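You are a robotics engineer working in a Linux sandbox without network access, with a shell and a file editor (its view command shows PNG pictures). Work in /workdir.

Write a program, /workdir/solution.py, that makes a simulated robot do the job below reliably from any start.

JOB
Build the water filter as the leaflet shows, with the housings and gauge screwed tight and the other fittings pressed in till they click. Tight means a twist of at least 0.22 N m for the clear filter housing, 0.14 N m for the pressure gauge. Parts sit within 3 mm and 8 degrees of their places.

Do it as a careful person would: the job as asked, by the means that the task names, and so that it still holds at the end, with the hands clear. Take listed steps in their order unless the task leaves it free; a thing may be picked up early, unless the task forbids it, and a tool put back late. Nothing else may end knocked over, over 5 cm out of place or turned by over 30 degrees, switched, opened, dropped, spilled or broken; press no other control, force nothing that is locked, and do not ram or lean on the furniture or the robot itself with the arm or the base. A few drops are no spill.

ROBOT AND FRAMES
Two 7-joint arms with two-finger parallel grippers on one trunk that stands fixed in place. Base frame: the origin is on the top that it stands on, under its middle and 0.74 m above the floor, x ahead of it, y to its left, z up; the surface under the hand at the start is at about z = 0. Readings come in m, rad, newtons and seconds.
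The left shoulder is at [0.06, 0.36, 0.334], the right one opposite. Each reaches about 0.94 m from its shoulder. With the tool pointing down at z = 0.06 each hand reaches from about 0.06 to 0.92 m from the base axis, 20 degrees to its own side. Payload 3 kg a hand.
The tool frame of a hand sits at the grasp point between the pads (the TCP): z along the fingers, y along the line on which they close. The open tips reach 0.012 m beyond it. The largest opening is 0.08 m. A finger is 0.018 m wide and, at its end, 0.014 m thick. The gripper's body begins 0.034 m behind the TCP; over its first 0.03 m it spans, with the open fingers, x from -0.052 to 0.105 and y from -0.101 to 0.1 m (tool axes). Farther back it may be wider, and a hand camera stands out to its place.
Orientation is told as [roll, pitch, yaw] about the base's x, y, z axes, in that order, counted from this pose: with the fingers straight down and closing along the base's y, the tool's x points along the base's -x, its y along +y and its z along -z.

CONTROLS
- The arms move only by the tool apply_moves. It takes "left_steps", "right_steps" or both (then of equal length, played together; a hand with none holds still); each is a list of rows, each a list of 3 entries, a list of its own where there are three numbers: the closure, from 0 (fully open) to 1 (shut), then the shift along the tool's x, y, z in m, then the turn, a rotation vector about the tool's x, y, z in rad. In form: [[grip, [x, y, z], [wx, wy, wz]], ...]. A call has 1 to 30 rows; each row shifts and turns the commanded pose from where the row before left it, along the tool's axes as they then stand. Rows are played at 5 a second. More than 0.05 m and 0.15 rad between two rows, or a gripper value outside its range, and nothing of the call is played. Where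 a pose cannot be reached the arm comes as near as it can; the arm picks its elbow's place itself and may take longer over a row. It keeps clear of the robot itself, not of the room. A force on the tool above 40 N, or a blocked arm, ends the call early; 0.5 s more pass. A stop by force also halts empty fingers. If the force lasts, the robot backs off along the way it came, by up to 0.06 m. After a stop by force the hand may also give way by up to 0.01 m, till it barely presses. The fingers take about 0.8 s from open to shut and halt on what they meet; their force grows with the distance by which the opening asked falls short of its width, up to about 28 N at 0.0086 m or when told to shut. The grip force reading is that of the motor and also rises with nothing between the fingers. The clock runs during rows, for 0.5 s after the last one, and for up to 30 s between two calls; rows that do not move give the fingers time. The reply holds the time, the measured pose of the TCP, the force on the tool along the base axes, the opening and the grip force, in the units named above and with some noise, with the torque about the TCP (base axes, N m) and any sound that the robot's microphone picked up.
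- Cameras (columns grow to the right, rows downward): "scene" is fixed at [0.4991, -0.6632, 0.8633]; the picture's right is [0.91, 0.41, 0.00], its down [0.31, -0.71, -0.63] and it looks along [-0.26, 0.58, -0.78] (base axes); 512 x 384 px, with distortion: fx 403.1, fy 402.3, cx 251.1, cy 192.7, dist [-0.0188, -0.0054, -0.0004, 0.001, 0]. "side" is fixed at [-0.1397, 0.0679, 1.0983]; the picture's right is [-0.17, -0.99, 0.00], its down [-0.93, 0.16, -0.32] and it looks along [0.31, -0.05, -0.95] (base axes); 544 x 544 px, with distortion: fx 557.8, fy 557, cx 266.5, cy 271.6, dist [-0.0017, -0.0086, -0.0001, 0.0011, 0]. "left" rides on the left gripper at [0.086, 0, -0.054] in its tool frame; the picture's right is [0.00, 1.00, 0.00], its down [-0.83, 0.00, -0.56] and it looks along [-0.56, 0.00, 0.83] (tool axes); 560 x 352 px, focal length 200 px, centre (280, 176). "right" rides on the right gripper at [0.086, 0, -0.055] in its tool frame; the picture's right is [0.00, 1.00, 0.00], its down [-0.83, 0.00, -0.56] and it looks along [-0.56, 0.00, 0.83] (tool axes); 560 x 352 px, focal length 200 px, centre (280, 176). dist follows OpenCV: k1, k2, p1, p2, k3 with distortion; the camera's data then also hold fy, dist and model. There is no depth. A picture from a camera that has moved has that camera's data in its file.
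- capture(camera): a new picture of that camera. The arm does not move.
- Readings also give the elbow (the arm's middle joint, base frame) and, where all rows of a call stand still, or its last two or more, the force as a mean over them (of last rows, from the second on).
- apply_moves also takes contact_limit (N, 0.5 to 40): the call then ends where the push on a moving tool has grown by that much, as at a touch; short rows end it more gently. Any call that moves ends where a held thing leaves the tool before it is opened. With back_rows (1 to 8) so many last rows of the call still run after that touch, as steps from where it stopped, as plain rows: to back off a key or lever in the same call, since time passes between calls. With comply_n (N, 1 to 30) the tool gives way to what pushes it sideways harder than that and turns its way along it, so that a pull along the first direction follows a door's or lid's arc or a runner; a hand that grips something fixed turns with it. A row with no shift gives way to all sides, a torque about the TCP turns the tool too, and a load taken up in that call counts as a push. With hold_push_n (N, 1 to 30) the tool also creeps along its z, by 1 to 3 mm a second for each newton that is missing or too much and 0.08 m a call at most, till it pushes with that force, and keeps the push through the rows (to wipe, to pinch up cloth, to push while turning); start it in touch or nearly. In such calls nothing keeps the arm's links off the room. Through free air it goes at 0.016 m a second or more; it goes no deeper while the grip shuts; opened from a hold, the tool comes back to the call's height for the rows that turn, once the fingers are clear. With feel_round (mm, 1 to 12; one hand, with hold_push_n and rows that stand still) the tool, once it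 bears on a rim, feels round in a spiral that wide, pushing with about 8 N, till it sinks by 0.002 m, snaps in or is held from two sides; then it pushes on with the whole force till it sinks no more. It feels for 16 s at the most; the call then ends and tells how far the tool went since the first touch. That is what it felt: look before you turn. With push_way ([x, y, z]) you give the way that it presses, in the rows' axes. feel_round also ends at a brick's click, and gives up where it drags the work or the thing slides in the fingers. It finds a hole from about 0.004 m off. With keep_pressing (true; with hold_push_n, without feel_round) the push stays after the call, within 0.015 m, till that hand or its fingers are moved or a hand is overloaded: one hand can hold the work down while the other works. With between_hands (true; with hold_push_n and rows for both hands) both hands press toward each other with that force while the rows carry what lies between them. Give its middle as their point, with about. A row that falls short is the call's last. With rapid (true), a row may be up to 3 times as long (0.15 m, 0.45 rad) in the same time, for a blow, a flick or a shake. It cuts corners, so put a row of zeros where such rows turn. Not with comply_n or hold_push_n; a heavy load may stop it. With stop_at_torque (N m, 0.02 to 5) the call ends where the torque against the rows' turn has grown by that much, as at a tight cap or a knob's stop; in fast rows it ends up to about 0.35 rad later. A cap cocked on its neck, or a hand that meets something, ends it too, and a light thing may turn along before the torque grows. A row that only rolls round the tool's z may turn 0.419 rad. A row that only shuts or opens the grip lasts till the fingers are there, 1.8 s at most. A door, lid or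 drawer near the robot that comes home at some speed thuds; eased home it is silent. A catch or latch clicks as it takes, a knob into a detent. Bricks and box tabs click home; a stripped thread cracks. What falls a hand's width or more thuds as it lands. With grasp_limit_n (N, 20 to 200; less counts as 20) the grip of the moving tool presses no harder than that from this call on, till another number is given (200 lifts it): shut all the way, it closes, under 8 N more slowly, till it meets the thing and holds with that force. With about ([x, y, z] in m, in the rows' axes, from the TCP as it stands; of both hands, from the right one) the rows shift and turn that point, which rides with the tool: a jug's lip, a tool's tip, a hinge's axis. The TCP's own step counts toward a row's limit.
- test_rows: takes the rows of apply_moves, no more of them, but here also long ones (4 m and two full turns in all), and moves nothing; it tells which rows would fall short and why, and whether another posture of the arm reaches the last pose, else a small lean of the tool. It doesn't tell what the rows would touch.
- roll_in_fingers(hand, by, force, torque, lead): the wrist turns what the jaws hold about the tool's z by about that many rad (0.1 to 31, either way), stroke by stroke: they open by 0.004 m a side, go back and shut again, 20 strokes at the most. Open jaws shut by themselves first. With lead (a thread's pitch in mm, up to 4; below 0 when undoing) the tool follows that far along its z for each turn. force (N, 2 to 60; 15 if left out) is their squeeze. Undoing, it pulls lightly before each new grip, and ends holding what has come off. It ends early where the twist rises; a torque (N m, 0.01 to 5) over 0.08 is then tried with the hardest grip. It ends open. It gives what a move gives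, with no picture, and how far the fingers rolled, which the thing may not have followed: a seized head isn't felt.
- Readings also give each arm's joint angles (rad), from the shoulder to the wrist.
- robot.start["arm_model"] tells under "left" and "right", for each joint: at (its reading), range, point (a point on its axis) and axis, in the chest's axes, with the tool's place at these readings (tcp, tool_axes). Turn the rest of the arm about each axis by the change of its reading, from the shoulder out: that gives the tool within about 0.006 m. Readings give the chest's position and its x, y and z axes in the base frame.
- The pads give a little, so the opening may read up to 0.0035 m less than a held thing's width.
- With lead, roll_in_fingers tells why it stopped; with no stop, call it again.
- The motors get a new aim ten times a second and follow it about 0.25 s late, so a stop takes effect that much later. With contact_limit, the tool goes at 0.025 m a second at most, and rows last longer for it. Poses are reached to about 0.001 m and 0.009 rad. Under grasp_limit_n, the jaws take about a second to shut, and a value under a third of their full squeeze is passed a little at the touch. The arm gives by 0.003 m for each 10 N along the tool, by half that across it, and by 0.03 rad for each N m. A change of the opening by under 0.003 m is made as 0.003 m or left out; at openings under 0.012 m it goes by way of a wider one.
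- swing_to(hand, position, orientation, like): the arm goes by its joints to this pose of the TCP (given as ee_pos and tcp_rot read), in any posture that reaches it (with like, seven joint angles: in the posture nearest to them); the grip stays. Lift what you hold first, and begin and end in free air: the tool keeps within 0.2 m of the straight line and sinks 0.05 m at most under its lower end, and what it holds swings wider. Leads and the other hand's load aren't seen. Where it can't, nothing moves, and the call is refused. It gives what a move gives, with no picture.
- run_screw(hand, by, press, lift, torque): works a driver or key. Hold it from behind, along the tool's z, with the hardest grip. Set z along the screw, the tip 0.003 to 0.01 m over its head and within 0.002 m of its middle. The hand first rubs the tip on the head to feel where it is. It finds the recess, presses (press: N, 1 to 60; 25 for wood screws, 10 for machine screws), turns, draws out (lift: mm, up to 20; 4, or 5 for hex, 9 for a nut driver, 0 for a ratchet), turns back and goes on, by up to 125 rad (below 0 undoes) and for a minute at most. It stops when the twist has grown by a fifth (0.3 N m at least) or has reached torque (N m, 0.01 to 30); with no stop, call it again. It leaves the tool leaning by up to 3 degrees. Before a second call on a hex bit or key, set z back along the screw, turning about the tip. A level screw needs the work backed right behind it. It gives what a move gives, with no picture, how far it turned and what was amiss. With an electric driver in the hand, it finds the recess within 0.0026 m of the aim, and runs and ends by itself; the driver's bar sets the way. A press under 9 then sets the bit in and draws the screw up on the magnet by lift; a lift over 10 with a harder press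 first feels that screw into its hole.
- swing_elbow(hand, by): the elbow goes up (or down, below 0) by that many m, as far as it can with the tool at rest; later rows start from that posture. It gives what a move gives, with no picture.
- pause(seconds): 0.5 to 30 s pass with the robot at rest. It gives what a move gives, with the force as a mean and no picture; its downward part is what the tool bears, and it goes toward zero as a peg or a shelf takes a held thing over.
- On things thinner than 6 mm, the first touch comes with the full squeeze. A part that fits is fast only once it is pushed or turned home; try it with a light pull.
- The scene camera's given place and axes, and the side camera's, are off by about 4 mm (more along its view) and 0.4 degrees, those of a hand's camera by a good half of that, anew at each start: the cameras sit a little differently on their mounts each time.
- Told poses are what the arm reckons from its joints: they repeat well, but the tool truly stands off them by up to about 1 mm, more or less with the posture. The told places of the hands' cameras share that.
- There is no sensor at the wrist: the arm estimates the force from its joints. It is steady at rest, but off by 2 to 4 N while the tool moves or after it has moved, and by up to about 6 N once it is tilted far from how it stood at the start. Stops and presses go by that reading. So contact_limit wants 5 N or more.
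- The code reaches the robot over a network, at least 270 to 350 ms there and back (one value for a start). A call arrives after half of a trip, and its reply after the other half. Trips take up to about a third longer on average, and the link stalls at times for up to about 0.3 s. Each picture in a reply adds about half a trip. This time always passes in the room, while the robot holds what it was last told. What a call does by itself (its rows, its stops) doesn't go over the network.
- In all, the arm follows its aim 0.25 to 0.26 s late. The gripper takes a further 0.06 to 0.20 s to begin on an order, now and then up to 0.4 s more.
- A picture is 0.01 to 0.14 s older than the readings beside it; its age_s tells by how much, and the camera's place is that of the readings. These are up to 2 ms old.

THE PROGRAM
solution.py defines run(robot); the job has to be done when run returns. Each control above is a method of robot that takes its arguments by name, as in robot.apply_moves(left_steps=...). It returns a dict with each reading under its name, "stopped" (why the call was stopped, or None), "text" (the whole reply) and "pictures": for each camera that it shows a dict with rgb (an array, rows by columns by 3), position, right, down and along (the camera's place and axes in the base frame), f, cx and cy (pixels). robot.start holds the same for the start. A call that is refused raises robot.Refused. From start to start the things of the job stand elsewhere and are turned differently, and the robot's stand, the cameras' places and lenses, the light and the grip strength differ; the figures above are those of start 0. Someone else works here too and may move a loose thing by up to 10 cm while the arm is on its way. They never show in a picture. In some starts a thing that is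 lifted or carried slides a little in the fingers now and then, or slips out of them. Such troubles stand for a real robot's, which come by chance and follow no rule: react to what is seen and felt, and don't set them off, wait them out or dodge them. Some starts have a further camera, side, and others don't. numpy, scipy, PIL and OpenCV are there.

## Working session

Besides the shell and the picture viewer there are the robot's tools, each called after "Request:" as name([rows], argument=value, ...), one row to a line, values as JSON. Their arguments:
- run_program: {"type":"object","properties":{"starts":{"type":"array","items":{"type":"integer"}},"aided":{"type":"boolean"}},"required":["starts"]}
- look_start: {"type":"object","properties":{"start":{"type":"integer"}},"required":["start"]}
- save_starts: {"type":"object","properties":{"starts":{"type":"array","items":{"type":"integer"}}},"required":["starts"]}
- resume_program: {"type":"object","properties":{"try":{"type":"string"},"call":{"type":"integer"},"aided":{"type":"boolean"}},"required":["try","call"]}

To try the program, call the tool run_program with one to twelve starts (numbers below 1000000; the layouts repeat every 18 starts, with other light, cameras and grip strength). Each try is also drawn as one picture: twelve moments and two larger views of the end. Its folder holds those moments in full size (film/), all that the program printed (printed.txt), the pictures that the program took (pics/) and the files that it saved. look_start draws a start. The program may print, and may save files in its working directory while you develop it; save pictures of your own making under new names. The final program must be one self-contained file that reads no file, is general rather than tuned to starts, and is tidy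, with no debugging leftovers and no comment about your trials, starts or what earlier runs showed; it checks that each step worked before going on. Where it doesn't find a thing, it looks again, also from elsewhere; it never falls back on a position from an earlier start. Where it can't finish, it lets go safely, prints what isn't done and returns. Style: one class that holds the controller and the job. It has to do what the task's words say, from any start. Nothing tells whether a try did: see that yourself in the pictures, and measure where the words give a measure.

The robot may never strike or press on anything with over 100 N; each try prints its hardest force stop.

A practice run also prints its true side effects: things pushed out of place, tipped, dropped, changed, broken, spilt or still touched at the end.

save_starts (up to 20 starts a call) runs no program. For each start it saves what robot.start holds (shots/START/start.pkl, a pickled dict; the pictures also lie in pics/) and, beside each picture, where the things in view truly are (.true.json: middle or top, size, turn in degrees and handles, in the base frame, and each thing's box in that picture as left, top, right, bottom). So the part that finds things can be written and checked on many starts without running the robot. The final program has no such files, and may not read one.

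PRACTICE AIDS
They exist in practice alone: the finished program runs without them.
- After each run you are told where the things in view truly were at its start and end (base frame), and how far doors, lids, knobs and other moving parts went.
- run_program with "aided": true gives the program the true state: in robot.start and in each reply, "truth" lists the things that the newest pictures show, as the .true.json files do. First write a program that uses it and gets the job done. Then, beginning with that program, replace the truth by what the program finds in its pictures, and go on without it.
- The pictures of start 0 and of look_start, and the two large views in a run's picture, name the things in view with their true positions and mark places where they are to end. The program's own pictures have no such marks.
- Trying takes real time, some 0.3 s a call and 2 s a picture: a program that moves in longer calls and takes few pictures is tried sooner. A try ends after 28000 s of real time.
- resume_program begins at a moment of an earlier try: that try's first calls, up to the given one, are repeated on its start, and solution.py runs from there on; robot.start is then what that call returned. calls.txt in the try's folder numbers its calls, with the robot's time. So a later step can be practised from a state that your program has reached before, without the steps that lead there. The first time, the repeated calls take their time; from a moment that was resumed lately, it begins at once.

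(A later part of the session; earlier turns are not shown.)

```bash
cd /workdir; cat src/36_track.py src/42_plan.py
```

```text
WIDE_SPREADS = (5, 4, 3, 2, 1.5, 1, 1)
RESTING_PLAY = leeway((0.003, 0.003, 0.0003), 0.03)


def refit(kind, pose, views, play, screens=(), spreads=(3, 2.5, 2, 1.5, 1, 1)):
    """The thing as the views show it near a known pose, with a `score` of about 1 if it is there."""
    thing = make_thing(kind, pose, play, screens)
    refine([(view, thing) for view in views], spreads)
    thing.score = (rate_poses(kind, thing.pose[None], views)[0] + thing.fit) / CLEAR_SCORE.get(kind, 1.75)
    return thing


def refit_near(kind, pose, views, play, screens, spreads=(3, 2.5, 2, 1.5, 1, 1)):
    """As refit, but the thing may also have slid along by a centimetre or so."""
    seen = refit(kind, pose, views, play, screens, spreads)
    if seen.score > 0.9:
        return seen
    slides = np.array([shifted(pose, (x * MM, y * MM, 0)) for x, y in itertools.product(range(-12, 13), repeat=2)])
    slid = refit(kind, slides[rate_poses(kind, slides, views).argmax()], views, play, screens)
    return slid if slid.score > max(seen.score + 0.15, 0.7) else seen


def refit_held(kind, pose, view, wobble, dice):
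    """A held part as its hand's camera shows it. It may have slid down between the pads or, less likely, turned."""
    def oddity(poses):
        moves = (poses @ np.append(local(pose, pivot), 1))[:, :3] - pivot
        turns = Rotation.from_matrix(poses[:, :3, :3] @ pose[:3, :3].T).as_rotvec()
        sizes = np.hstack([moves @ axes, turns @ axes]) / spreads * (1, 1, 1, 1, 1, kind not in ROUND)
        sizes[:, 2] = sizes[:, 2].clip(-3)
        return 0.03 * np.log1p(sizes ** 2).sum(1)

    def fitted(guess):
        play = leeway(1.6 * spreads[:3], spreads[3:], axes)
        play[:3, 3:] = np.cross(play[3:, 3:].T, carry(guess, SHAPES[kind].middle) - pivot).T
        return refit(kind, guess, [view], play, (), (4, 3, 2.5, 2, 1.5, 1))

    across, pivot = view.tool[:3, 1], view.tool[:3, 3]
    ahead = unit(np.cross(across, Z))
    axes = np.column_stack([ahead, across, np.cross(ahead, across)])
    spreads = np.array([0.0015, 0.0007, 0.0015, min(wobble, 0.015), wobble, 0.03])
    hold_left = carry(pose, probes(kind).hull)[:, 2].max() - carry(view.tool, FINGER_POINTS)[:, 2].min()
    steps = dice.standard_t(2, (900, 6)) * spreads * (1, 0, 1, 0, 1, kind not in ROUND) * (dice.random((900, 6)) < 0.7)
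    steps[500:, 2] = -dice.uniform(0.004, np.clip(hold_left, 0.005, 0.035), 400)
    guesses = np.array([shifted(turned(pose, turn(axes @ step[3:]), pivot), axes @ step[:3]) for step in steps])
    merits = rate_poses(kind, guesses, [view]) - oddity(guesses)
    picks = [*np.argsort(-merits[:500])[[0, 3, 10]], *500 + np.argsort(-merits[500:])[[0, 5]]]
    return max(map(fitted, [pose, *guesses[picks]]), key=lambda thing: thing.score - oddity(thing.pose[None])[0])


def refit_ring(seat, views, screens):
    """A ring round its collar as the views show it, once as down on its seat and once as hung up on one side."""
    middle = carry(seat, SHAPES["ring"].middle)
    askew = [shifted(turned(seat, turn(0.28 * level(k * math.pi / 6)), middle), 0.0085 * Z) for k in range(12)]
    return (refit("ring", seat, views, leeway((0.001, 0.001, 0.0004), 0.01), screens),
            max((refit("ring", pose, views, leeway(0.001, 0.05), screens) for pose in askew), key=lambda ring: ring.fit))


# ------------------------------------------------------ room for the hand

CELL, MAP_LOW, MAP_SIZE = 1.5 * MM, np.array([-0.15, -0.85]), np.array([720, 1160])
# Margins of the fingers and of the hand's body, in cells, and what it costs to have less.
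MARGINS = (((1, np.inf), (2, 1.5), (4, 0.5)), ((2, np.inf), (4, 4.0), (7, 2.0), (10, 0.8)))


def shell(rods, blocks, step, count):
    shape = make_shape(rods, blocks, step)
    return np.float32(np.vstack([shape.points[clearance(shape, shape.points) > -MM], skin(shape, count).points]))


HAND_POINTS = shell([rod(-110, -94, 32), rod(-175, -110, 44), rod((0, 0, -125), (-62, -62, -125), 16),
                     rod((30, 0, -96), (85, 0, -75), 9)],
                    [block((-20, -102, -105), (20, 102, -34)), block((-52, -16, -80), (-20, 16, -43)),
                     block((-14, -15, -28), (14, 15, 0), within=frame(CAMERA_PLACE, turn(-34 * DEG * Y)))], 8 * MM, 330)
FINGER_POINTS = shell([], finger_blocks(0.002), 4 * MM, 120)
FINGER_SIDES = np.float32(np.sign(FINGER_POINTS) * Y)


def cells_of(points):
    return np.int32((points[..., :2] - np.float32(MAP_LOW)) / np.float32(CELL) + 0.5).clip(0, MAP_SIZE - 1)


@functools.lru_cache(120)
def top_view(kind, pose_bytes):
    """The window of the map that a thing covers, and the heights of its top there."""
    shape, pose = SHAPES[kind], np.frombuffer(pose_bytes).reshape(4, 4)
    corners = cells_of(carry(pose, shape.middle + CORNERS * shape.half))
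    window = tuple(slice(low, high + 1) for low, high in zip(corners.min(0), corners.max(0)))
    spots = np.moveaxis(np.mgrid[window], 0, -1) * CELL + MAP_LOW
    eye = np.append(spots.mean((0, 1)) + 0.1, 1000)
    rays = np.pad(spots.reshape(-1, 2), ((0, 0), (0, 1))) - eye
    depth = cast(shape, local(pose, eye), rays @ pose[:3, :3]).min(1).reshape(spots.shape[:2])
    return window, np.float32(eye[2] * (1 - np.minimum(depth, 1)))


def relief(things, widest=10):
    """Height maps of the things, widened by 0, 1, 2 ... cells."""
    maps = [np.zeros(MAP_SIZE, np.float32)]
    for thing in things:
        window, heights = top_view(thing.kind, thing.pose.tobytes())
        maps[0][window] = np.maximum(maps[0][window], heights)
    for k in range(widest):
        maps.append(cv2.dilate(maps[-1], cv2.getStructuringElement((cv2.MORPH_CROSS, cv2.MORPH_RECT)[k % 2], (3, 3))))
    return maps


def headroom(maps, poses, points):
    """For each height map and pose, how far the lowest of the points stays above the map."""
    room = np.empty((len(maps), len(poses)))
    for first in range(0, len(poses), 200):
        some = np.float32(poses[first:first + 200])
        x, y, z = (some[:, :3, :3] @ np.float32(points.T) + some[:, :3, 3:]).transpose(1, 0, 2)
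        row, column = (np.int32((value - float(low)) / CELL + 0.5).clip(0, size - 1)
                       for value, low, size in zip((x, y), MAP_LOW, MAP_SIZE))
        index = row * MAP_SIZE[1] + column
        room[:, first:first + 200] = [(z - heights.take(index)).min(1) for heights in maps]
    return room


def finger_points(opening):
    return FINGER_POINTS + FINGER_SIDES * (opening / 2 - MM)


def crowding(maps, tools, points, margins, above):
    """What it costs that the points have little room when the tool comes straight down to each pose."""
    cells, prices = np.transpose(margins)
    room = headroom([maps[int(k)] for k in cells], tools, points)
    return np.where(room < np.reshape(above(cells), (-1, 1)), prices[:, None], 0).sum(0)


def hand_costs(maps, own, tools, grip):
    """For each tool pose at a part, what the hand's place costs and how wide the fingers may open there."""
    costs = (np.arccos(np.clip(-tools[:, 2, 2], -1, 1)) / (45 * DEG)) ** 2 + 15 * tools[:, 2, 1] ** 2
    costs += np.clip(2.2 - 5 * tools[:, 2, :3] @ unit(CAMERA_PLACE), 0, 2.5)
    costs[(tools[:, 2, 2] > 0.1) | (np.abs(tools[:, 2, 1]) > 0.6)] = np.inf
    openings, live = np.zeros(len(tools)), np.isfinite(costs)
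    costs[live] += crowding(maps, tools[live], HAND_POINTS, MARGINS[1], lambda cells: 0.7 * CELL * cells)
    live = np.isfinite(costs)
    costs[live] += crowding(own, tools[live], HAND_POINTS, [(2, np.inf)], lambda cells: 0.003)
    costs[live] += crowding(maps, tools[live], finger_points(grip.width), MARGINS[0][:1], lambda cells: 0.0004)
    live = np.isfinite(costs)
    widths, tries = grip.width + 2 * MM * np.array(grip.gaps), []
    for rank, points in enumerate(map(finger_points, widths)):
        tries.append(0.6 * rank + crowding(maps, tools[live], points, MARGINS[0], lambda cells: 0.0004)
                     + crowding(own, tools[live], points, MARGINS[0][:1], lambda cells: 0.0004))
    costs[live] += np.min(tries, 0)
    openings[live] = widths[np.argmin(tries, 0)]
    return costs, openings


def arm_room(chain, postures, things, idle):
    """How far the arm stays from the things, and arm and hand from the idle arm."""
    frames = joint_frames(chain, postures)
    balls = arm_balls(frames)
    room = room_round(things + [idle], balls.reshape(-1, 3), 0.13).reshape(balls.shape[:2])
    room = np.minimum(room, balls[..., 2]) - ARM_RADII
    hand = frames[:, 7, :3] @ np.array([(0, -0.09, -0.07, 1), (0, 0.09, -0.07, 1), (0.1, 0, -0.07, 1)]).T
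    hand_room = room_round([idle], hand.transpose(0, 2, 1).reshape(-1, 3), 0.06).reshape(-1, 3) - 0.01
    return np.minimum(room.min(1), hand_room.min(1))


def arm_costs(chain, postures, things, idle):
    costs = posture_costs(chain, postures)
    live = np.isfinite(costs)
    room = arm_room(chain, postures[live], things, idle)
    costs[live] += np.where(room > 0, 1.5 * np.exp(-np.abs(room) / 0.015), np.inf)
    return costs


def reach_costs(chain, tools, rise, things, idle, thorough=False):
    """What it costs the arm to come down by `rise` to each tool pose, and its posture there."""
    tries = []
    for style in POSTURE_STYLES if thorough else POSTURE_STYLES[:2]:
        postures = rung = postures_for(chain, tools, *style)
        costs = arm_costs(chain, postures, things, idle)
        for height in (rise / 2, rise):
            rung = follow(chain, rung, frame(height * Z) @ tools)
            costs = np.maximum(costs, arm_costs(chain, rung, things, idle))
        tries.append((costs, postures))
    costs, postures = map(np.array, zip(*tries))
    best = costs.argmin(0), np.arange(len(tools))
    return costs[best], postures[best]


# ------------------------------------------------------------------ grips

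def hold(width, tips, cost=0.0, beyond=None, aside=0, spins=(0,), leans=(0, 90), gaps=(9, 4), back=0):
    """A way to hold a part, in mm and degrees: the fingertips come down to the height `tips` of the upright
    part and pass its axis by at most `beyond`. The hand leans about the line of closing, either way, and
    draws `back` from the part before it rises."""
    leans = {side * lean for lean in range(leans[0], leans[1] + 1, (*leans, 15)[2]) for side in (-1, 1)}
    return Record(width=width, tips=tips, cost=cost, beyond=beyond, aside=aside, spins=spins, leans=leans, gaps=gaps,
                  back=back)


def barrel_holds(width, *heights):
    return ([hold(width, tips, 0.3 + 0.1 * rank ** 2, gaps=(12, 5)) for rank, tips in enumerate(heights)]
            + [hold(width, tips, 1.5, 4, leans=(45, 135), gaps=(12, 8, 5)) for tips in (5, 38, 70)])


HOLDS = {
    "ring": [hold(3.6, tips, cost, aside=side * 26.5, leans=leans, gaps=(5, 3.2)) for side in (-1, 1)
             for tips, cost, leans in ((-2.5, 0, (0, 45)), (0.6, 4.5, (0, 45)), (0.6, 5, (50, 55, 5)))],
    **{colour: barrel_holds(40.2, 55, 45, 66, 76) for colour in COLLARS},
    "housing": [hold(30.8, 98), hold(30.8, 98, 1.5, 3, leans=(60, 90), gaps=(10, 7, 4))] + barrel_holds(54.6, 73, 50),
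    "elbow": [hold(37.1, tips, cost, beyond, side * -9.45, (side * 90,), leans) for side in (-1, 1)
              for tips, cost, beyond, leans in ((18, 0, None, (0, 60)), (26, 1, None, (10, 30, 5)),
                                                (21, 0.3, 7, (36, 90, 6)), (21, 2, 4, (45, 135)))]
    + [hold(18.2, 18, 0.5, spins=(0, 180), leans=(0, 60))],
    "gauge": [hold(39.5, 16), hold(39.5, 21, 0.5), hold(39.5, 18, 1.5, 5, leans=(45, 180))],
    "stopper": [hold(15.2, 12.5), hold(15.2, 15.5, 1.0), hold(15.2, 12.5, 0.4, 5, leans=(30, 135))],
    "knob": [hold(29, 2.5), hold(29, 8, 0.8), hold(29, 12, 2.0), hold(29, 2.5, 0.8, 8, leans=(30, 180))],
    "spout": [hold(9.3, 100, 0.5, spins=(-40, 40, 140, 220), leans=(30, 60), gaps=(26, 18)),
              hold(9.3, 70, spins=(-30, 0, 30, 150, 180, 210), leans=(45, 90), gaps=(18, 9)),
              hold(9.3, 121, 6, spins=(0, 180), leans=(0, 45)),
              *[hold(9.3, tips, 1.5, spins=(-90, 90), leans=(60, 105), back=28) for tips in (70, 90)]],
}
SHUT = Record(width=0, gaps=(0,))


@functools.lru_cache(None)
def grips_of(kind):
    """All the poses of the tool in a part's frame at which it may be held."""
    grips = []
    for way in HOLDS[kind]:
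        for spin, lean in itertools.product(way.spins, np.radians(sorted(way.leans))):
            sine, cosine = abs(math.sin(lean)), math.cos(lean)
            depth, span = 9 * sine + max(12 * cosine, -9 * cosine), 12 * sine + 9 * abs(cosine)
            shy = max(0, span - (way.beyond or span))
            if kind == "ring" and lean:
                bite = 2.5 - way.tips
                shy = 12 * sine - 9 * cosine + (min(18 * cosine, bite * cosine / sine) - bite * sine / cosine) / 2
            place = np.array([shy * np.sign(lean), way.aside, way.tips + depth]) * MM
            pose = frame(axes=turn(spin * DEG * Z)) @ frame(place, turn(lean * Y) @ DOWN)
            eye = carry(pose, CAMERA_PLACE)
            blind = length(eye[:2]) < 0.045 and kind != "ring" or kind == "spout" and eye[0] > 3 * abs(eye[1])
            grips.append(Record(pose=pose, width=way.width * MM, gaps=way.gaps, back=way.back * MM,
                                cost=way.cost + blind * (8 if kind == "spout" else 0.8)))
    return grips


def rough_grips(part):
    """Grips right across a small part that does not stand, where it is narrow and two of its sides face each other."""
    grips, points = [], carry(part.pose, np.vstack([part.shape.points, probes(part.kind).hull]))
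    for spin in spins(36) if part.shape.reach < 0.04 and part.pose[2, 2] < 0.9 and part.kind != "ring" else ():
        along = points @ spin[:, 1]
        ends = np.array([points[np.abs(along - end) < MM].mean(0) for end in (along.min(), along.max())])
        narrowest = min(np.ptp(points @ spin @ level(angle * DEG)) for angle in range(60, 121, 5))
        if np.ptp(along) < 1.06 * narrowest and angle_between(ends[1] - ends[0], spin[:, 1]) < 20 * DEG:
            tips = max(points[:, 2].min() + 0.0025, ends[:, 2].min() - 0.008)
            for lean in np.radians(range(-45, 46, 15)):
                place = np.append(ends.mean(0)[:2], tips + 0.009 * abs(math.sin(lean)) + 0.012 * math.cos(lean))
                grips.append(Record(pose=inverse(part.pose) @ frame(place, spin @ turn(lean * Y) @ DOWN),
                                    width=np.ptp(along), gaps=(8, 4), back=0.0, cost=2.5))
    return grips[:7] if part.kind in ROUND and part.pose[2, 2] < -0.98 else grips


def alike_poses(kind, pose, flips=True):
    """The poses at which a part is much the same to the fingers, among them those that let them close level."""
    if kind not in ROUND:
        droop = np.clip(-pose[2, 0] * pose[2, 1], -0.2, 0.2)
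        return np.array([pose @ frame(axes=turn(droop * Z))] + [pose] * bool(abs(droop) > 0.03))
    slope = pose[2, :2] if length(pose[2, :2]) > 0.1 else pose[0, :2]
    poses = [pose @ frame(axes=turn((azimuth_of(slope) + k * 15 * DEG) * Z)) for k in range(24)]
    if flips and kind in TWO_ENDED:
        poses += [pose @ turned(np.eye(4), turn(math.pi * Y), SHAPES[kind].middle) for pose in poses]
    return np.array(poses)


# ------------------------------------------------------------------ plans

SKEWS = np.array([(0, 0, 0), (0, 0, 7.5)])


def failure_costs(arm, tools):
    """What it costs that poses are like those at which the arm has failed."""
    costs = np.zeros(len(tools))
    for tool in arm.failures:
        near = np.linalg.norm(tools[:, :3, 3] - tool[:3, 3], axis=1) < 0.02
        costs += near * 12 * np.exp(-np.sum((tools - tool)[:, :3, :3] ** 2, (1, 2)) / 0.3)
    return costs


def best_stances(scene, kind, pose, grips, rise, taking=False):
    """For each arm and each of the numbered grips, the easiest stance at a part with the given pose.

    The scene holds the arms that may be used, the other things with their maps, and stances that have failed.
    """
    own, poses, stances = relief([make_thing(kind, pose)], 2), alike_poses(kind, pose, taking), []
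    if taking and scene.thorough:
        poses = np.concatenate([poses @ turned(np.eye(4), turn(skew * DEG), SHAPES[kind].middle) for skew in SKEWS])
    for number, grip in grips.items():
        tools = poses @ grip.pose
        costs, openings = hand_costs(scene.maps, own, tools @ frame(-grip.back * (not taking) * Z), grip)
        if grip.back:
            costs = np.maximum(costs, hand_costs(scene.maps, scene.maps, tools, grip)[0])
        stances += [Record(grip=grip, number=number, part=poses[k], tool=tools[k], opening=openings[k], cost=costs[k])
                    for k in np.flatnonzero(np.isfinite(costs))]
    best = {}
    for arm in scene.arms * bool(stances):
        tools = np.array([stance.tool for stance in stances])
        costs, postures = reach_costs(arm.chain, tools, rise, scene.things, arm.idle_twin, scene.thorough)
        for stance, cost, posture in zip(stances, costs + failure_costs(arm, tools), postures):
            key = arm.name, stance.number
            if stance.cost + cost < (best[key].cost if key in best else np.inf):
                best[key] = Record(**{**vars(stance), "cost": stance.cost + cost}, arm=arm, posture=posture, rise=rise)
    return best


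def hardship(scene, part):
    """What it costs at least to have a hand at a part."""
    grips = dict(enumerate(grips_of(part.kind) + rough_grips(part)))
    stances = best_stances(scene, part.kind, part.pose, grips, 0.05).values()
    return min([30] + [stance.cost + stance.grip.cost for stance in stances])


def best_move(takes, puts):
    """The easiest pair of stances that share an arm and a grip; its cost is infinite if there is none."""
    moves = [Record(take=takes[key], put=put, cost=takes[key].cost + put.cost + put.grip.cost)
             for key, put in puts.items() if key in takes]
    return min(moves, key=lambda move: move.cost, default=Record(cost=np.inf))


def at_rest(kind, pose, things):
    """A seen pose, set upright or level, and down on what bears it, where it nearly is so."""
    axis, levels = pose[:3, 2], (0, 8, 15, DECK) if kind == "ring" else (0, 8, DECK)
    way = Z * np.sign(axis[2]) if abs(axis[2]) > 0.7 or kind in ("stopper", "gauge") else unit(axis * (1, 1, 0))
    if kind != "spout" and angle_between(axis, way) < (9 if SHAPES[kind].reach < 0.04 else 3 + 3 * abs(way[2])) * DEG:
        pose = turned(pose, turn_onto(axis, way), carry(pose, SHAPES[kind].middle))
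    levels = [foot[2] / MM for foot in socket_feet(kind, things) if length(foot - pose[:3, 3]) < 0.012] or levels
    drop = min((foot_of(kind, pose) - height * MM for height in levels), key=abs)
    return shifted(pose, -drop * Z * (-0.004 < drop < 0.0025))


def open_spots(maps, kind, old_place, count=4):
    """Flat places with room round them, within easy reach, where a part may be set down."""
    heights, reach = maps[0][::4, ::4], SHAPES[kind].reach
    spots = np.moveaxis(np.indices(heights.shape), 0, -1) * 4 * CELL + MAP_LOW
    flat = cv2.morphologyEx(heights, cv2.MORPH_GRADIENT, np.ones((3, 3))) < 0.001
    to_step, to_thing, to_tall = (4 * CELL * cv2.distanceTransform(np.uint8(mask), cv2.DIST_L2, 5) for mask in
                                  (flat & (heights < 0.01), maps[2][::4, ::4] < 0.02, maps[2][::4, ::4] < 0.06))
    from_arm = np.hypot(spots[..., 0] - 0.06, np.abs(spots[..., 1]) - 0.36)
    merit = to_tall.clip(0, 0.16) + to_thing.clip(0, 0.08) - 2 * (np.abs(from_arm - 0.39) - 0.06).clip(0)
    merit -= (np.abs(spots[..., 1]) - 0.3).clip(0) + (0.1 - np.linalg.norm(spots - old_place[:2], axis=2)).clip(0)
    merit[(to_step < 0.6 * reach + 0.01) | (np.abs(spots[..., 1]) > 0.52) | (spots[..., 0] < 0.2)] = -np.inf
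    for _ in range(count):
        best = np.unravel_index(merit.argmax(), merit.shape)
        if np.isfinite(merit[best]):
            yield np.append(spots[best], heights[best])
        merit[np.linalg.norm(spots - spots[best], axis=2) < 0.12] = -np.inf


def spins(count):
    return [turn(2 * math.pi * k / count * Z) for k in range(count)]


def stations(scene, part, anyhow):
    """Poses at which a part can be left for a new grip, each with the depth by which it sinks in there.

    If it has to be left `anyhow`, there are also poses from which it may fall over.
    """
    kind, axes = part.kind, part.pose[:3, :3]
    loose = [thing for thing in scene.things if thing.kind in HOLDS]
    for foot in socket_feet(kind, scene.things):
        if room_round(loose, foot[None] + 0.015 * Z)[0] > 0.025:
            yield from ((frame(foot, spin), STEMS[kind][0] * MM) for spin in spins(1 if kind in ROUND else 6))
    if axes[2, 2] < 0.55 and (axes[2, 2] > -0.55 or kind not in TWO_ENDED):
        axes = turn_onto(axes[:, 2], level(azimuth_of(axes[:, 2]))) @ axes
    standing = [np.eye(3)] * (kind not in STEMS)
    lying = [spin @ axes for spin in spins(4) if abs(axes[2, 2]) < 0.9 or anyhow]
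    spots = list(open_spots(scene.maps, kind, middle_of(part)))
    for axes, spot in [*itertools.product(standing, spots), *itertools.product(lying, spots[:2])]:
        place = (spot - axes @ part.shape.middle) * (1, 1, 0) + (spot[2] - foot_of(kind, frame(axes=axes))) * Z
        yield frame(place, axes), 0.0


def plan_move(scene, part, goal, depth, detour, takes=None):
    """The next move of a part toward its goal: straight there or, where that is easier by `detour`, to a station.

    A part that is not round may also wait loosely in its goal, turned another way. With no goal, it is put aside.
    """
    def stances(pose, sink, keys, final=False):
        found = best_stances(scene, part.kind, pose, {number: grips[number] for _, number in keys}, sink + 0.04)
        for stance in found.values():
            stance.depth, stance.final = sink, final
            stance.cost += 5 * (sink > 0) * (carry(stance.tool, CAMERA_PLACE)[2] < pose[2, 3] + 0.015)
        return found

    def by_way_of(pose, sink, keys, ends):
        found = stances(pose, sink, keys)
        if found and goal is not None:
            numbered = {number: grips[number] for _, number in ends}
            rest = best_move(best_stances(scene, part.kind, pose, numbered, 0.05, True), ends).cost
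            for stance in found.values():
                stance.cost += rest + detour
        return found

    grips = dict(enumerate(grips_of(part.kind) + rough_grips(part)))
    takes = takes or best_stances(scene, part.kind, part.pose, grips, 0.05, True)
    grips.update({stance.number: stance.grip for stance in takes.values()})
    keys = [(None, number) for number in grips if takes]
    puts = {} if goal is None else stances(goal, depth, keys, True)
    least = sum(min((stance.cost for stance in side.values()), default=0) for side in (takes, puts)) + detour
    if part.kind not in ROUND and puts and best_move(takes, puts).cost > least + 2:
        for found in [by_way_of(goal @ frame(0.002 * Z, spin), depth - 0.002, keys, puts) for spin in spins(8)[1:]]:
            puts.update({key: put for key, put in found.items() if key not in puts or put.cost < puts[key].cost})
    best = best_move(takes, puts)
    for pose, sink in stations(scene, part, goal is None) if takes else ():
        if best.cost < least + 4:
            break
        best = min(best, best_move(takes, by_way_of(pose, sink, takes, puts)), key=lambda move: move.cost)
    best.part = part
    return best
```

```bash
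cd /workdir; cat src/90_dev.py tools/snap.py tools/par.sh tools/t_plan.py tools/b.sh tools/s.sh tools/build.sh
```

```text
# ---- development hooks
import pickle as _pk, time as _tm, traceback as _tb, os as _os
np.set_printoptions(suppress=True, linewidth=220, precision=1)
_D = Record(log=None, truth=[], calls=0, replies=None, time=0, depth=0, b=None, t0=_tm.time())
_KNOWN = ('head pan', 'time', 'left_', 'right_', 'chest', 'left joints allow', 'right joints allow', 'stops so far')
def _log(*a):
    _D.log.write(f"{_D.calls:4d} {_D.time:6.1f} " + " ".join(map(str, a)) + "\n"); _D.log.flush()
def _mm(v): return "[" + " ".join(f"{x*1000:.1f}" for x in v) + "]"
def _true(kind, pose):
    name = {'grey board': 'grey parts', 'blue board': 'blue parts'}.get(kind[:10], kind); kind = kind.replace(' sockets', '')
    mid = carry(pose, SHAPES[kind].middle)
    c = [t for t in _D.truth if name in t['name']]
    if not c: return _mm(mid) + ' tilt%.1f' % (angle_between(pose[:3, 2], Z) / DEG)
    t = min(c, key=lambda t: length(t['centre'] - mid))
    return f"{_mm(mid)} err{_mm(mid - t['centre'])} tilt {angle_between(pose[:3,2],Z)/DEG:.1f}/{t['tilt']}" + (f" yaw {azimuth_of(pose[:3,0])/DEG:.1f}/{t['yaw']}" if kind not in ROUND else '')
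class _Rec:
    def __init__(s, robot):
        s._r = robot; s.start = robot.start; s.Refused = robot.Refused
        s._save('start', {}, robot.start)
    def _save(s, name, k, r):
        if _D.replies:
            if isinstance(r, dict): r = {**r, 'pictures': {c: {**p, 'rgb': cv2.imencode('.png', p['rgb'])[1]} for c, p in (r.get('pictures') or {}).items()}}
            _pk.dump((name, k, r), _D.replies); _D.replies.flush()
    def __getattr__(s, name):
        def call(**k):
            _D.calls += 1
            try: r = getattr(s._r, name)(**k)
            except s.Refused as e:
                s._save(name, k, str(e)); _log('REFUSED', name, str(e)[:150], k if name == 'swing_to' else ''); raise
            s._save(name, k, r)
            if name == 'capture': _D.truth = r.get('truth') or []; _log('  . capture', k['camera']); return r
            _D.time = r['time']; h = k.get('hand') or ('left' if 'left_steps' in k else 'right')
            arm = _D.b.arms[h == 'right']; T = frame(r[h + '_ee_pos'], Rotation.from_euler('xyz', r[h + '_tcp_rot']).as_matrix() @ DOWN)
            extra = [l[:150] for l in r['text'].split('\n') if not l.startswith(_KNOWN)]
            _log('  .', h[0], 'swing' if name == 'swing_to' else len(k[h + '_steps']), {a: b for a, b in k.items() if not isinstance(b, (list, str))} or '', _mm(T[:3, 3]), 'e' + _mm(T[:3, 3] - arm.aim[:3, 3]), _mm(turn_vector(T[:3, :3] @ arm.aim[:3, :3].T)),
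                 'F', r[h + '_contact_force'], 'Mz', r[h + '_moment'][2], 'op %.1f' % (r[h + '_opening'] * 1000), 'dq%.2f' % length(np.subtract(r[h + '_joint angles'], k['like'])) if 'like' in k else '', *(['!'] + extra if extra else []))
            return r
        return call
def _wrap(owner, name, before=None, after=None):
    f = owner[name] if isinstance(owner, dict) else getattr(owner, name)
    def g(*a, **k):
        if before: before(*a, **k)
        try: r = f(*a, **k)
        except Exception as e:
            if not getattr(e, 'told', 0): e.told = 1; _log('HITCH', type(e).__name__, e, '' if type(e) in (RuntimeError, LookupError) else _tb.format_exc())
            raise
        if after: after(r, *a, **k)
        return r
    owner.__setitem__(name, g) if isinstance(owner, dict) else setattr(owner, name, g)
def _st(s): return f"{s.arm.name} {_mm(s.tool[:3,3])} tilt{angle_between(s.tool[:3,2],-Z)/DEG:.0f} op{s.opening*1000:.0f} c{s.cost:.1f}" if hasattr(s, 'tool') else 'held'
import sys as _sys
_G = globals()
_wrap(_G, 'refit', after=lambda t, kind, pose, *a, **k: _sys._getframe(2).f_code.co_name not in ('fitted', '<genexpr>', 'refit_ring') and _log('    fit', _sys._getframe(2 + (_sys._getframe(2).f_code.co_name == 'refit_near')).f_code.co_name, kind, 's%.2f f%.2f' % (t.score, t.fit), 'd' + _mm(middle_of(t) - carry(pose, t.shape.middle)), _true(kind, t.pose)))
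_wrap(_G, 'refit_held', before=lambda kind, pose, *a: _log('    prior', kind, _true(kind, pose)), after=lambda t, kind, *a: _log('    held', kind, 's%.2f f%.2f' % (t.score, t.fit), _true(kind, t.pose)))
_wrap(_G, 'refit_ring', after=lambda r, *a: _log('    ringfit down %.2f hung %.2f' % (r[0].fit, r[1].fit), _true('ring', r[0].pose)))
_wrap(_G, 'search', after=lambda t, kind, *a, **k: _log('  search', kind, t and 's%.2f f%.2f ' % (t.score, t.fit) + _true(kind, t.pose)))
_wrap(_G, 'plan_way', after=lambda w, *a: _log('  way c%.1f' % w.cost, [round(r.tool[2, 3] * 1000) for r in getattr(w, 'rungs', [])]))
_wrap(_G, 'plan_stroke', after=lambda s, sc, kind, p: _log('STROKE', kind, s.cost < 1e9 and _st(s) + ' sweep%.0f' % (s.sweep / DEG)))
_wrap(FilterBuilder, 'choose_move', after=lambda m, *a: _log('MOVE', m.part.kind, _st(m.take), '->', _st(m.put), 'final' * m.put.final, 'w%.0f z%.0f gc%.1f' % (m.put.grip.width * 1000, m.put.grip.pose[2,3] * 1000, m.put.grip.cost), 'cpu%.0f real%.0f' % (_tm.process_time(), _tm.time() - _D.t0)))
_wrap(FilterBuilder, 'advance', after=lambda r, b, step, n: step.done and _log('DONE', step.kind, 'run%.2f' % (step.run / 2 / math.pi) if step.run else ''))
def _peek(b, arm, *names):
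    b.robot.capture(camera=arm.name); _log('    TRUE', [(t['name'].split()[-1], _mm(t['centre']), t['yaw'], t['tilt']) for t in _D.truth if any(n in t['name'] for n in names) and length((t['centre'] - b.tool(arm)[:3, 3])[:2]) < (0.2 if 'base' in t['name'] else .07)])
_wrap(FilterBuilder, 'come_to_poke', before=lambda b, s: _log('MOVE poke', _st(s), *([_mm(s.shift), _mm(s.result[:3, 3])] if hasattr(s, 'shift') else [])))
_wrap(FilterBuilder, 'survey'); _wrap(FilterBuilder, 'park')
_wrap(FilterBuilder, 'turn_on', after=lambda r, b, step, s: r and _log('TWIST %.2f run%.2f' % (r, step.run / 2 / math.pi)))
def run(robot, record=True):
    _D.log = open('log.txt' if record else '/tmp/replay.txt', 'w'); _D.replies = record and open('replies.pkl', 'wb')
    _D.b = FilterBuilder(_Rec(robot))
    if 'DEV_SETUP' in _G: DEV_SETUP(_D.b)
    try: _D.b.run()
    except SystemExit: pass
    finally: _log('END', sum(s.done for s in _D.b.steps), 'cpu%.0f real%.0f' % (_tm.process_time(), _tm.time() - _D.t0))
"""snap.py RUN call : replays and pickles the builder's state to /tmp/snap_RUN_call.pkl ; load with get(RUN,call) (current src)"""
import sys,os,pickle
from replay import *
def get(run,call):
    f=f'/tmp/snap_{run}_{call}.pkl'
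    if not os.path.exists(f):
        G=replay(run,call); b=G['_D'].b; print('replayed to',G['_D'].calls,list(G.get('L',{}))[-6:])
        d={k:v for k,v in vars(b).items() if k!='robot'}; d['state']={**d['state'],'pictures':{}}
        for t in d['things']+d['missing']+[a.part for a in d['arms'] if a.part]: t.screens=[]
        pickle.dump(d,open(f,'wb'))
    import lib; G=vars(lib)
    if 'FilterBuilder' not in G: exec(compile(open('/workdir/src/60_builder.py').read(),'/workdir/src/60_builder.py','exec'),G)
    b=G['FilterBuilder'].__new__(G['FilterBuilder']); vars(b).update(pickle.load(open(f,'rb')))
    for t in b.things+b.missing+[a.part for a in b.arms if a.part]: t.shape=G['SHAPES'][t.kind]
    return b
#!/bin/bash
cd /workdir/tools; export OMP_NUM_THREADS=1; f=$1; shift
(python $f "range(0,9)" "$@" > /tmp/o1 2>&1 &  python $f "range(9,18)" "$@" > /tmp/o2 2>&1; wait); cat /tmp/o1 /tmp/o2
import sys,time
from lib import *
np.set_printoptions(suppress=True,precision=2,linewidth=200)
PARK=np.array([-0.25,-0.6,0,2.35,0,1.25,0])
SEAT={'ring':(55,55),'cream':(37,56),'black':(37,56),'green':(37,56),'housing':(45.4,129),'elbow':(35.7,47.7),'gauge':(40,45.5),'stopper':(35,45.5),'knob':(40.5,52.5),'spout':(35.5,53.5)}
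import os
if not os.path.exists('/workdir/view/walls.pkl'):
    o={}
    for s in range(18):
        W,_=col_views(s); wy=0.4+table_edge(W[3:6],np.array([.55,.4,0]),Y,.35); o[s]=(0.45+table_edge(W[3:6],np.array([.45,wy-.17,0]),X,.15),wy)
    pickle.dump(o,open('/workdir/view/walls.pkl','wb'))
WALLS=pickle.load(open('/workdir/view/walls.pkl','rb'))
def setup(s):
    st=load(s)['start']; chest=frame(st['chest position'],np.transpose(st['chest axes']))
    arms=[Record(name=h,chain=make_chain(st['arm_model'][h],chest),failures=[]) for h in ('left','right')]
    for a,b in (arms,arms[::-1]): a.idle_twin=arm_thing(b.chain,PARK)
    T=[make_thing(k,at_rest(k,p,[]) if k in HOLDS else p) for k,p in pickle.load(open(f'/workdir/view/found{s}.pkl','rb'))]
    return arms,T+[make_thing('robot',np.eye(4)),make_thing('walls',frame((*WALLS[s],0)))]
def tilt(t): return round(angle_between(t[:3,2],-Z)/DEG)
if __name__=='__main__':
  for s in eval(sys.argv[1]):
    arms,T=setup(s); base=T[0]; t0=time.time(); line=''
    jobs=[('ring',c) for c in COLLARS.values()]+list(COLLARS.items())+[('housing',c) for c in COLLARS.values()]+list(PORTS.items())
    for kind,xy in jobs:
        seat=base.pose@frame(np.array((*xy,SEAT[kind][0]))*MM,turn(Z*math.pi*(kind=='elbow'))); line+=f" {kind[:2]}:"
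        for n in range(3):
          for styles in (False,True):
            opts=[]
            for part in [t for t in T if t.kind==kind and not hasattr(t,'done')]:
                O=[t for t in T if t is not part]
                sc=Record(arms=arms,things=O,maps=relief(O+[make_thing('berth',np.eye(4))]),thorough=styles)
                opts.append(plan_move(sc,part,seat,(SEAT[kind][1]-SEAT[kind][0])*MM,2+2*n))
            m=min(opts,key=lambda o:o.cost); part=m.part
            if m.cost<12: break
          if m.cost>1e3: line+='XXXXX'; break
          if m.cost>6 or n: line+=f"{m.take.arm.name[0].upper()}{tilt(m.take.tool)}/{tilt(m.put.tool)}={m.cost:.0f}"+'*'*styles+'~'*int(m.take.grip.cost>1.4)
          if m.put.final: break
          line+='P>' if m.put.part[2,3]>.035 else 'S>' if m.put.depth else '>'; part.pose=m.put.part
        part.pose=shifted(seat,-Z*{'ring':.021,'housing':.0074,'gauge':.0037}.get(kind,0)); part.done=1
    print(s,f'{time.time()-t0:.0f}s',line,flush=True)
#!/bin/bash
# b.sh RUNGLOB : one compact line of events per run
for d in /workdir/runs/$1; do echo -n "$(basename $d): "; grep -E "MOVE|TWIST|HITCH|DONE|END|REFUSED|left the tool" $d/log.txt | awk '
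/left the tool/{printf "DROP@%s ",$1; next}
$3=="MOVE"{ if($4=="poke") printf "poke "; else if($0!~/final/) printf ">st@%s ",$1; next}
$3=="DONE"{printf "%s|%s ",toupper(substr($4,1,2)),$1; next}
$3=="TWIST"{printf "t%s ",$4; next}
$3=="REFUSED"{printf "ref@%s ",$1; next}
$3=="END"{printf "END %s %ss %s %s",$4,$2,$5,$6; next}
{s=""; for(i=5;i<=NF;i++) if($i!="the") s=s substr($i,1,4) "_"; s=substr(s,1,17); if(s==last) printf "+@%s ",$1; else printf "!%s@%s ",s,$1; last=s}'; echo; done
#!/bin/bash
# s.sh RUN from to [regex] : compact calls
/workdir/tools/l.sh "$@" | grep -vE "way c" | sed -E 's/ ! head pan, tilt: \[[^]]*\]//; s/ e(\[[^]]*\]) \[[^]]*\]/ e\1/; s/\{stop_at_torque: ([0-9.]+)[^}]*\}/T\1/; s/\{contact_limit: ([0-9]+)\}/C\1/; s/ *force on the tool.*//; s/(swing \[[^]]*\]) e\[[^]]*\]/\1/; s/ Mz [-0-9.]+//; s/RuntimeError the //; s/ fit / /; s/ F \[-?[0-4]\.[0-9], -?[0-4]\.[0-9], -?[0-4]\.[0-9]\]//; s/ e\[-?0\.[0-9] -?0\.[0-9] -?0\.[0-9]\]//' | awk 'function fl(){if(k){print k; if(bs>ks+0.06) print b " ALT"}; k=""} / fitted /{s=substr($4,2)+0; if(!k){k=$0; ks=s; bs=0} else if(s>bs){bs=s;b=$0}; next} / <genexpr> /{next} {fl(); print} END{fl()}' | cut -c1-150
#!/bin/bash
# build.sh [final]
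cd /workdir
if [ "$1" = final ]; then cat src/[1-6]*.py > solution.py; else cat src/[1-9]*.py > solution.py; fi
python -m py_compile solution.py && wc -l solution.py
```

```bash
cd /workdir; cat src/44_ways.py; cat src/20_models.py
```

```text
def plan_stroke(scene, kind, pose):
    """The stance from which an upright round part is best turned clockwise, with the `sweep` of one stroke."""
    own, poses, best = relief([make_thing(kind, pose)], 2), alike_poses(kind, pose), Record(cost=np.inf)
    for grip in (Record(**{**vars(grip), "gaps": (5,)}) for grip in grips_of(kind) if grip.cost == 0):
        tools = poses @ grip.pose
        room, openings = hand_costs(scene.maps, own, tools, grip)
        for arm in scene.arms * bool(room.min() + 3 < best.cost):
            worst, first = reach_costs(arm.chain, tools, 0.05, scene.things, arm.idle_twin, scene.thorough)
            worst, postures = worst + room + failure_costs(arm, tools), first
            for count in range(1, 23):
                postures = follow(arm.chain, postures, np.roll(tools, count, 0))
                here = np.roll(room, count) + arm_costs(arm.chain, postures, scene.things, arm.idle_twin)
                worst = np.maximum(worst, here)
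                postures[worst > best.cost] = np.nan
                k = worst.argmin()
                if worst[k] + 70 / count < best.cost:
                    best = Record(arm=arm, grip=grip, tool=tools[k], posture=first[k], opening=openings[k],
                                  sweep=count * 15 * DEG, cost=worst[k] + 70 / count)
    return best


def plan_poke(scene, place, outward):
    """The easiest stance at which the shut fingertips come down on a place; a leaning edge points outward."""
    tools, stances = [], []
    for spin, lean in itertools.product(range(0, 360, 20), np.radians(range(-45, 46, 15))):
        if not lean or abs(spin % 180 - 90) < 45:
            axes = turn((azimuth_of(outward) + spin * DEG) * Z) @ turn(lean * Y) @ DOWN
            tools.append(frame(place - axes @ (-0.009 * np.sign(lean), 0, 0.012), axes))
    tools = np.array(tools)
    room = hand_costs(scene.maps, scene.maps, tools, SHUT)[0]
    for arm in scene.arms:
        costs, postures = reach_costs(arm.chain, tools, 0.05, scene.things, arm.idle_twin, True)
        costs += room + failure_costs(arm, tools) + 2 * length(arm.aim[:3, 3] - place)
        k = costs.argmin()
        stances.append(Record(arm=arm, tool=tools[k], posture=postures[k], cost=costs[k], opening=0))
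    return min(stances, key=lambda stance: stance.cost)


def plan_pushes(scene, part, distance=0.036):
    """Stances from which the shut fingertips can push a part along, each with its `shift` and likely `result`."""
    middle = middle_of(part)
    hull = carry(part.pose, probes(part.kind).hull) - middle
    height = hull[:, 2].min() + min(0.6 * np.ptp(hull[:, 2]), 0.018)
    for way in (level(azimuth_of(part.pose[:3, 2]) + k * math.pi / 4) for k in range(8)):
        place = middle + ((hull @ way).min() - 0.024) * way + height * Z
        stance = plan_poke(scene, place, way)
        if stance.cost < np.inf:
            tips = carry(stance.tool, FINGER_POINTS) - place
            stance.shift = (distance + 0.024 - (tips[tips[:, 2] < hull[:, 2].max() - height] @ way).max()) * way
            stance.result = shifted(part.pose, distance * way)
            yield stance


def lookout(eye, heading, dip):
    """The tool pose at which the hand's camera looks from a point along a heading, dipped by so many degrees."""
    axes = turn(heading * DEG * Z) @ turn((dip - 56) * DEG * Y) @ DOWN
    return frame(eye - axes @ CAMERA_PLACE, axes)


def lookouts(scene, place, dips):
    """Stances of the best placed arm from which its camera sees a place on the table."""
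    eyes = [(0.28 * (math.sin(dip * DEG) * Z - math.cos(dip * DEG) * level(heading * DEG))
             + aside * level((heading + 90) * DEG) + (*place[:2], 0.03), heading, dip)
            for heading, dip, aside in itertools.product(range(0, 360, 30), dips, (-0.1, 0, 0.1))]
    tools, choices = np.array([lookout(*eye) for eye in eyes]), []
    room = crowding(scene.maps, tools, np.vstack([HAND_POINTS, finger_points(0.08)]), [(10, np.inf)], lambda _: 0.02)
    hidden = [2 * np.any(room_round(scene.things, np.linspace(place, eye, 30)[2:]) < 0) for eye, _, _ in eyes]
    for arm in scene.arms:
        costs, postures = reach_costs(arm.chain, tools, 0, scene.things, arm.idle_twin)
        costs += room + hidden + failure_costs(arm, tools)
        choices.append([Record(arm=arm, tool=tools[k], posture=postures[k], cost=costs[k], eye=eyes[k][0])
                        for k in np.flatnonzero(np.isfinite(costs))])
    return max(choices, key=lambda stances: sum(math.exp(-stance.cost) for stance in stances))


# ------------------------------------------------------------------- ways

PARKED = np.array([-0.25, -0.6, 0, 2.35, 0, 1.25, 0])
WAY_MARGINS = ((3, np.inf), (6, 6), (10, 3))


def ladder(chain, tool, posture, points, things, idle):
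    """Rungs from a pose straight up, as far as the arm gets, each with the cost of leaving or arriving there."""
    rungs, lowest = [], carry(tool, points)[:, 2].min()
    for height in 0.03 * np.arange(12):
        if height:
            posture = follow(chain, posture, shifted(tool, height * Z), 4)[0]
            if np.isnan(posture[0]) or arm_room(chain, posture, things, idle)[0] < -0.015:
                break
        cost = 10 * height + 60 * max(0, 0.135 - lowest - height)
        rungs.append(Record(tool=shifted(tool, height * Z), posture=posture, cost=cost))
    return rungs


def joint_line(start, end, step):
    return np.linspace(start, end, 2 + int(length(end - start) / step))


def plan_way(scene, chain, start, goal, points, idle, dice):
    """The way between two stances for a hand made of the points: up, by the joints to above the goal, and down."""
    def swing_cost(start, end):
        postures = joint_line(start, end, 0.04)
        tools = joint_frames(chain, postures)[:, 7]
        room = arm_room(chain, postures, scene.things, idle).min()
        return (crowding(scene.maps, tools, points, WAY_MARGINS, lambda cells: 1.5 * CELL * cells).max()
                + (2 * math.exp(-room / 0.02) if room > -0.02 else np.inf) + length(end - start))

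    ups, downs = (ladder(chain, end.tool, end.posture, points, scene.things, idle) for end in (start, goal))
    best = Record(cost=np.inf)
    for up, down in sorted(itertools.product(ups, downs), key=lambda pair: pair[0].cost + pair[1].cost):
        if up.cost + down.cost + length(up.posture - down.posture) + 0.5 < best.cost:
            way = Record(rungs=[up, down], cost=up.cost + down.cost + swing_cost(up.posture, down.posture))
            best = min(best, way, key=lambda way: way.cost)
    middle = (start.posture + goal.posture) / 2
    vias = [np.array([heading, lean, 0, 1.9 - 0.75 * lean, 0, 1.25, middle[6]])
            for heading, lean in itertools.product((-0.8, -0.25, 0.25, 0.8), (-0.6, -0.1))]
    vias += list(dice.normal(middle, 0.45, (80, 7)).clip(chain.low, chain.high - 0.1))
    for count, posture in enumerate(vias if best.cost > 9 + length(start.posture - goal.posture) else ()):
        if count < 8 or best.cost == np.inf and swing_cost(posture, posture) < np.inf:
            via = Record(posture=posture, tool=joint_frames(chain, posture)[0, 7])
            up, down = (min((Record(**{**vars(rung), "cost": rung.cost + swing_cost(rung.posture, posture)})
                             for rung in rungs), key=lambda rung: rung.cost) for rungs in (ups, downs))
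            best = min(best, Record(rungs=[up, via, down], cost=up.cost + down.cost + 1), key=lambda way: way.cost)
    return best


# ----------------------------------------------------------------- things

def finger_blocks(opening):
    half = opening / 2 / MM
    steps = ((9, 0, 14, -9, 12), (10, 6, 21, -19, -9), (11, 10, 27, -35, -19))
    return [block((-w, side * (half + inner), top), (w, side * (half + outer), tip))
            for side in (-1, 1) for w, inner, outer, top, tip in steps]


def pad_lines():
    """Edges of the open fingers that their own camera sees."""
    lines = (((8.7, 41.5, 9.83), (8.7, 52.8, 9.83)), ((8.7, 49.28, -5.1), (8.7, 49.28, 7.8)),
             ((8.7, 54.32, -2.5), (8.7, 54.32, 7.8)), ((8.7, 54.32, -3.46), (10.4, 67.05, -26)),
             ((-8, 41.5, -6.6), (-8, 47.8, -6.6)), ((-6, 47.03, -6.6), (6, 47.03, -6.6)))
    return make_shape([rod(*np.multiply(line, (1, side, 1)), 0, rims="") for line in lines for side in (-1, 1)],
                      step=1.5 * MM)


PALM = [block((-19, -102, -60), (19, 102, -34))]
PAD_LINES = pad_lines()
CAMERA_PLACE = np.array([86, 0, -54]) * MM

DECK = 34
COLLARS = {"cream": (-86, 24), "black": (0, 24), "green": (86, 24)}
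PORTS = {"elbow": (-120, -44), "gauge": (-60, -44), "stopper": (0, -44), "knob": (60, -44), "spout": (120, -44)}
# Sockets on the parts boards: x, y, top and bore.
SOCKETS = {"grey board": ((-42, -5, 22, 5), (52, -5, 22, 5)), "blue board": ((0, -80, 21, 5), (45, 92, 29, 6.3))}
# Length and radius of the fittings' stems.
STEMS = {"elbow": (12, 4.7), "gauge": (11, 4.5), "stopper": (10.5, 4.3), "spout": (18, 5.9)}
FURNITURE = ("base", "leaflet", "grey board", "blue board")
TWO_ENDED = ("ring", *COLLARS)
ROUND = ("housing", "stopper", "knob", "gauge", *TWO_ENDED)


def base_shape():
    rods = []
    for colour, (x, y) in COLLARS.items():
        rods += [rod((x, y, DECK), (x, y, 48.5), 23.9, bore=21.8, rims="S"),
                 rod((x, y, 37), (x, y, 50.7), 22.4, bore=21.8, rims="se"), rod((x, y, 37), (x, y, 56), 6.4),
                 rod((x, y, DECK), (x, y, 36.9), 21.8, colour, rims="")]
    for port, radius, bore, top in (("elbow", 10, 5.1, 47.7), ("gauge", 9, 5.2, 45.5), ("stopper", 9, 4.9, 45.5),
                                    ("knob", 9, 0, 40), ("knob", 3.9, 0, 52.5), ("spout", 11, 6.2, 53.5)):
        rods.append(rod(PORTS[port] + (DECK,), PORTS[port] + (top,), radius, bore=bore, rims="SEe"))
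    for z in (3.5, DECK - 3.5):
        rods += pipe([(141.5 * a, 66.5 * b, z) for a, b in ((1, 1), (-1, 1), (-1, -1), (1, -1), (1, 1))], 3.5, None)
    return make_shape(rods, [block((-145, -70, 3.5), (145, 70, DECK - 3.5), "white", edges=False),
                             block((-141.5, -66.5, 0), (141.5, 66.5, DECK), "white", edges=False)], 4 * MM)


def socket_rods(board):
    return [solid for x, y, top, bore in SOCKETS[board] for solid in
            (rod((x, y, 8), (x, y, top), bore + 3.2, bore=bore, rims="Ee"),
             rod((x, y, 8), (x, y, top - 3), bore - 0.5, "black", rims=""))]


def board_shape(name, colour, rails=()):
    sockets = [rod((x, y, 8), (x, y, top), bore + 3, bore=bore, rims="e") for x, y, top, bore in SOCKETS[name]]
    bars = [block((x - 2, -117.5, 8), (x + 2, -53.5, 15), edges=False) for x in rails]
    return make_shape(sockets, [block((-124.5, -124.5, 0), (124.5, 124.5, 8), colour)] + bars, 6 * MM)


def leaflet_shape():
    front, back = frame((0, -99 * MM, 0), turn(-30 * DEG * X)), frame((0, 96.5 * MM, 0), turn(9.5 * DEG * X))
    return make_shape([], [block((-210.5, 0, 5.5), (210.5, 1, 303), "white", front),
                           block((-200, -1, 0), (200, 0, 265), None, back, edges=False)], 8 * MM)


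def spout_shape():
    bend = [(29.8 * (1 - math.cos(a)), 0, 124.1 + 29.8 * math.sin(a)) for a in np.linspace(0, 162 * DEG, 9)]
    tube = pipe([(0, 0, 38)] + bend, 4.55, "steel")
    tube[-1].rims = "E"
    return make_shape(tube + [rod(0, 18, 5.9, "steel", rims="S"), rod(18, 37.5, 9.8, "steel")])


SHAPES = {
    "base": base_shape(),
    "robot": make_shape([rod(0, 75, 48), rod((0, 0, 75), (-120, 0, 1030), 20)]
                        + [rod((60, y, 0), (60, y, 400), 72) for y in (-360, 360)],
                        [block((-125, -31, 75), (62, 31, 98))]),
    "berth": make_shape([rod((60, y, 40), (60, y, 430), 95) for y in (-360, 360)]),
    "walls": make_shape([], [block((0, -1700, 0), (150, 150, 1500)), block((-1200, 0, 0), (150, 150, 1500))], 1.0),
    "leaflet": leaflet_shape(),
    "grey board": board_shape("grey board", "grey", [x + side for x in (-84, 0, 84) for side in (-14.5, 14.5)]),
    "blue board": board_shape("blue board", "azure"),
    **{f"{board} sockets": make_shape(socket_rods(board), step=2 * MM) for board in SOCKETS},
    "ring": make_shape(pipe([26.8 * level(k * math.pi / 10) + 2 * Z for k in range(21)], 2, "orange"), step=6 * MM),
    "housing": make_shape([rod(0, 11, 27.3, rims="S"), rod(11, 93, 27.3, "clear", rims="E"),
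                           rod(93, 111.3, 15.3, "white", rims="E")], step=4 * MM),
    **{colour: make_shape([rod(0.7, 91.3, 20.1, colour, bore=6.8)]) for colour in COLLARS},
    "stopper": make_shape([rod(0, 10.5, 4.3, "red"), rod(10.5, 25, 7.85, "red")], step=1.5 * MM),
    "knob": make_shape([rod(0, 12, 14.4, "blue", bore=4.5, rims="Ss"), rod(12, 17.5, 14.4, "blue", rims=""),
                        rod(17.5, 19, 14, "blue", rims="E")], step=2 * MM),
    "gauge": make_shape([rod(0, 12, 4.5, rims="S"), rod(12, 20, 6.5, rims=""), rod(20, 33.5, 20, "black"),
                         rod(33.5, 34, 17.8, "white", rims="E")]),
    "elbow": make_shape([rod(0, 12.6, 4.7, "white", rims="S"), rod(12.6, 36.5, 9.05, "white"),
                         rod(36.5, 38.9, 6.5, "white", rims="E"), rod((7, 0, 29), (24, 0, 29), 7.6, "white", rims="E"),
                         rod((24, 0, 29), (28, 0, 29), 6.3, "blue", rims="E")], step=2 * MM),
    "spout": spout_shape(),
}
```

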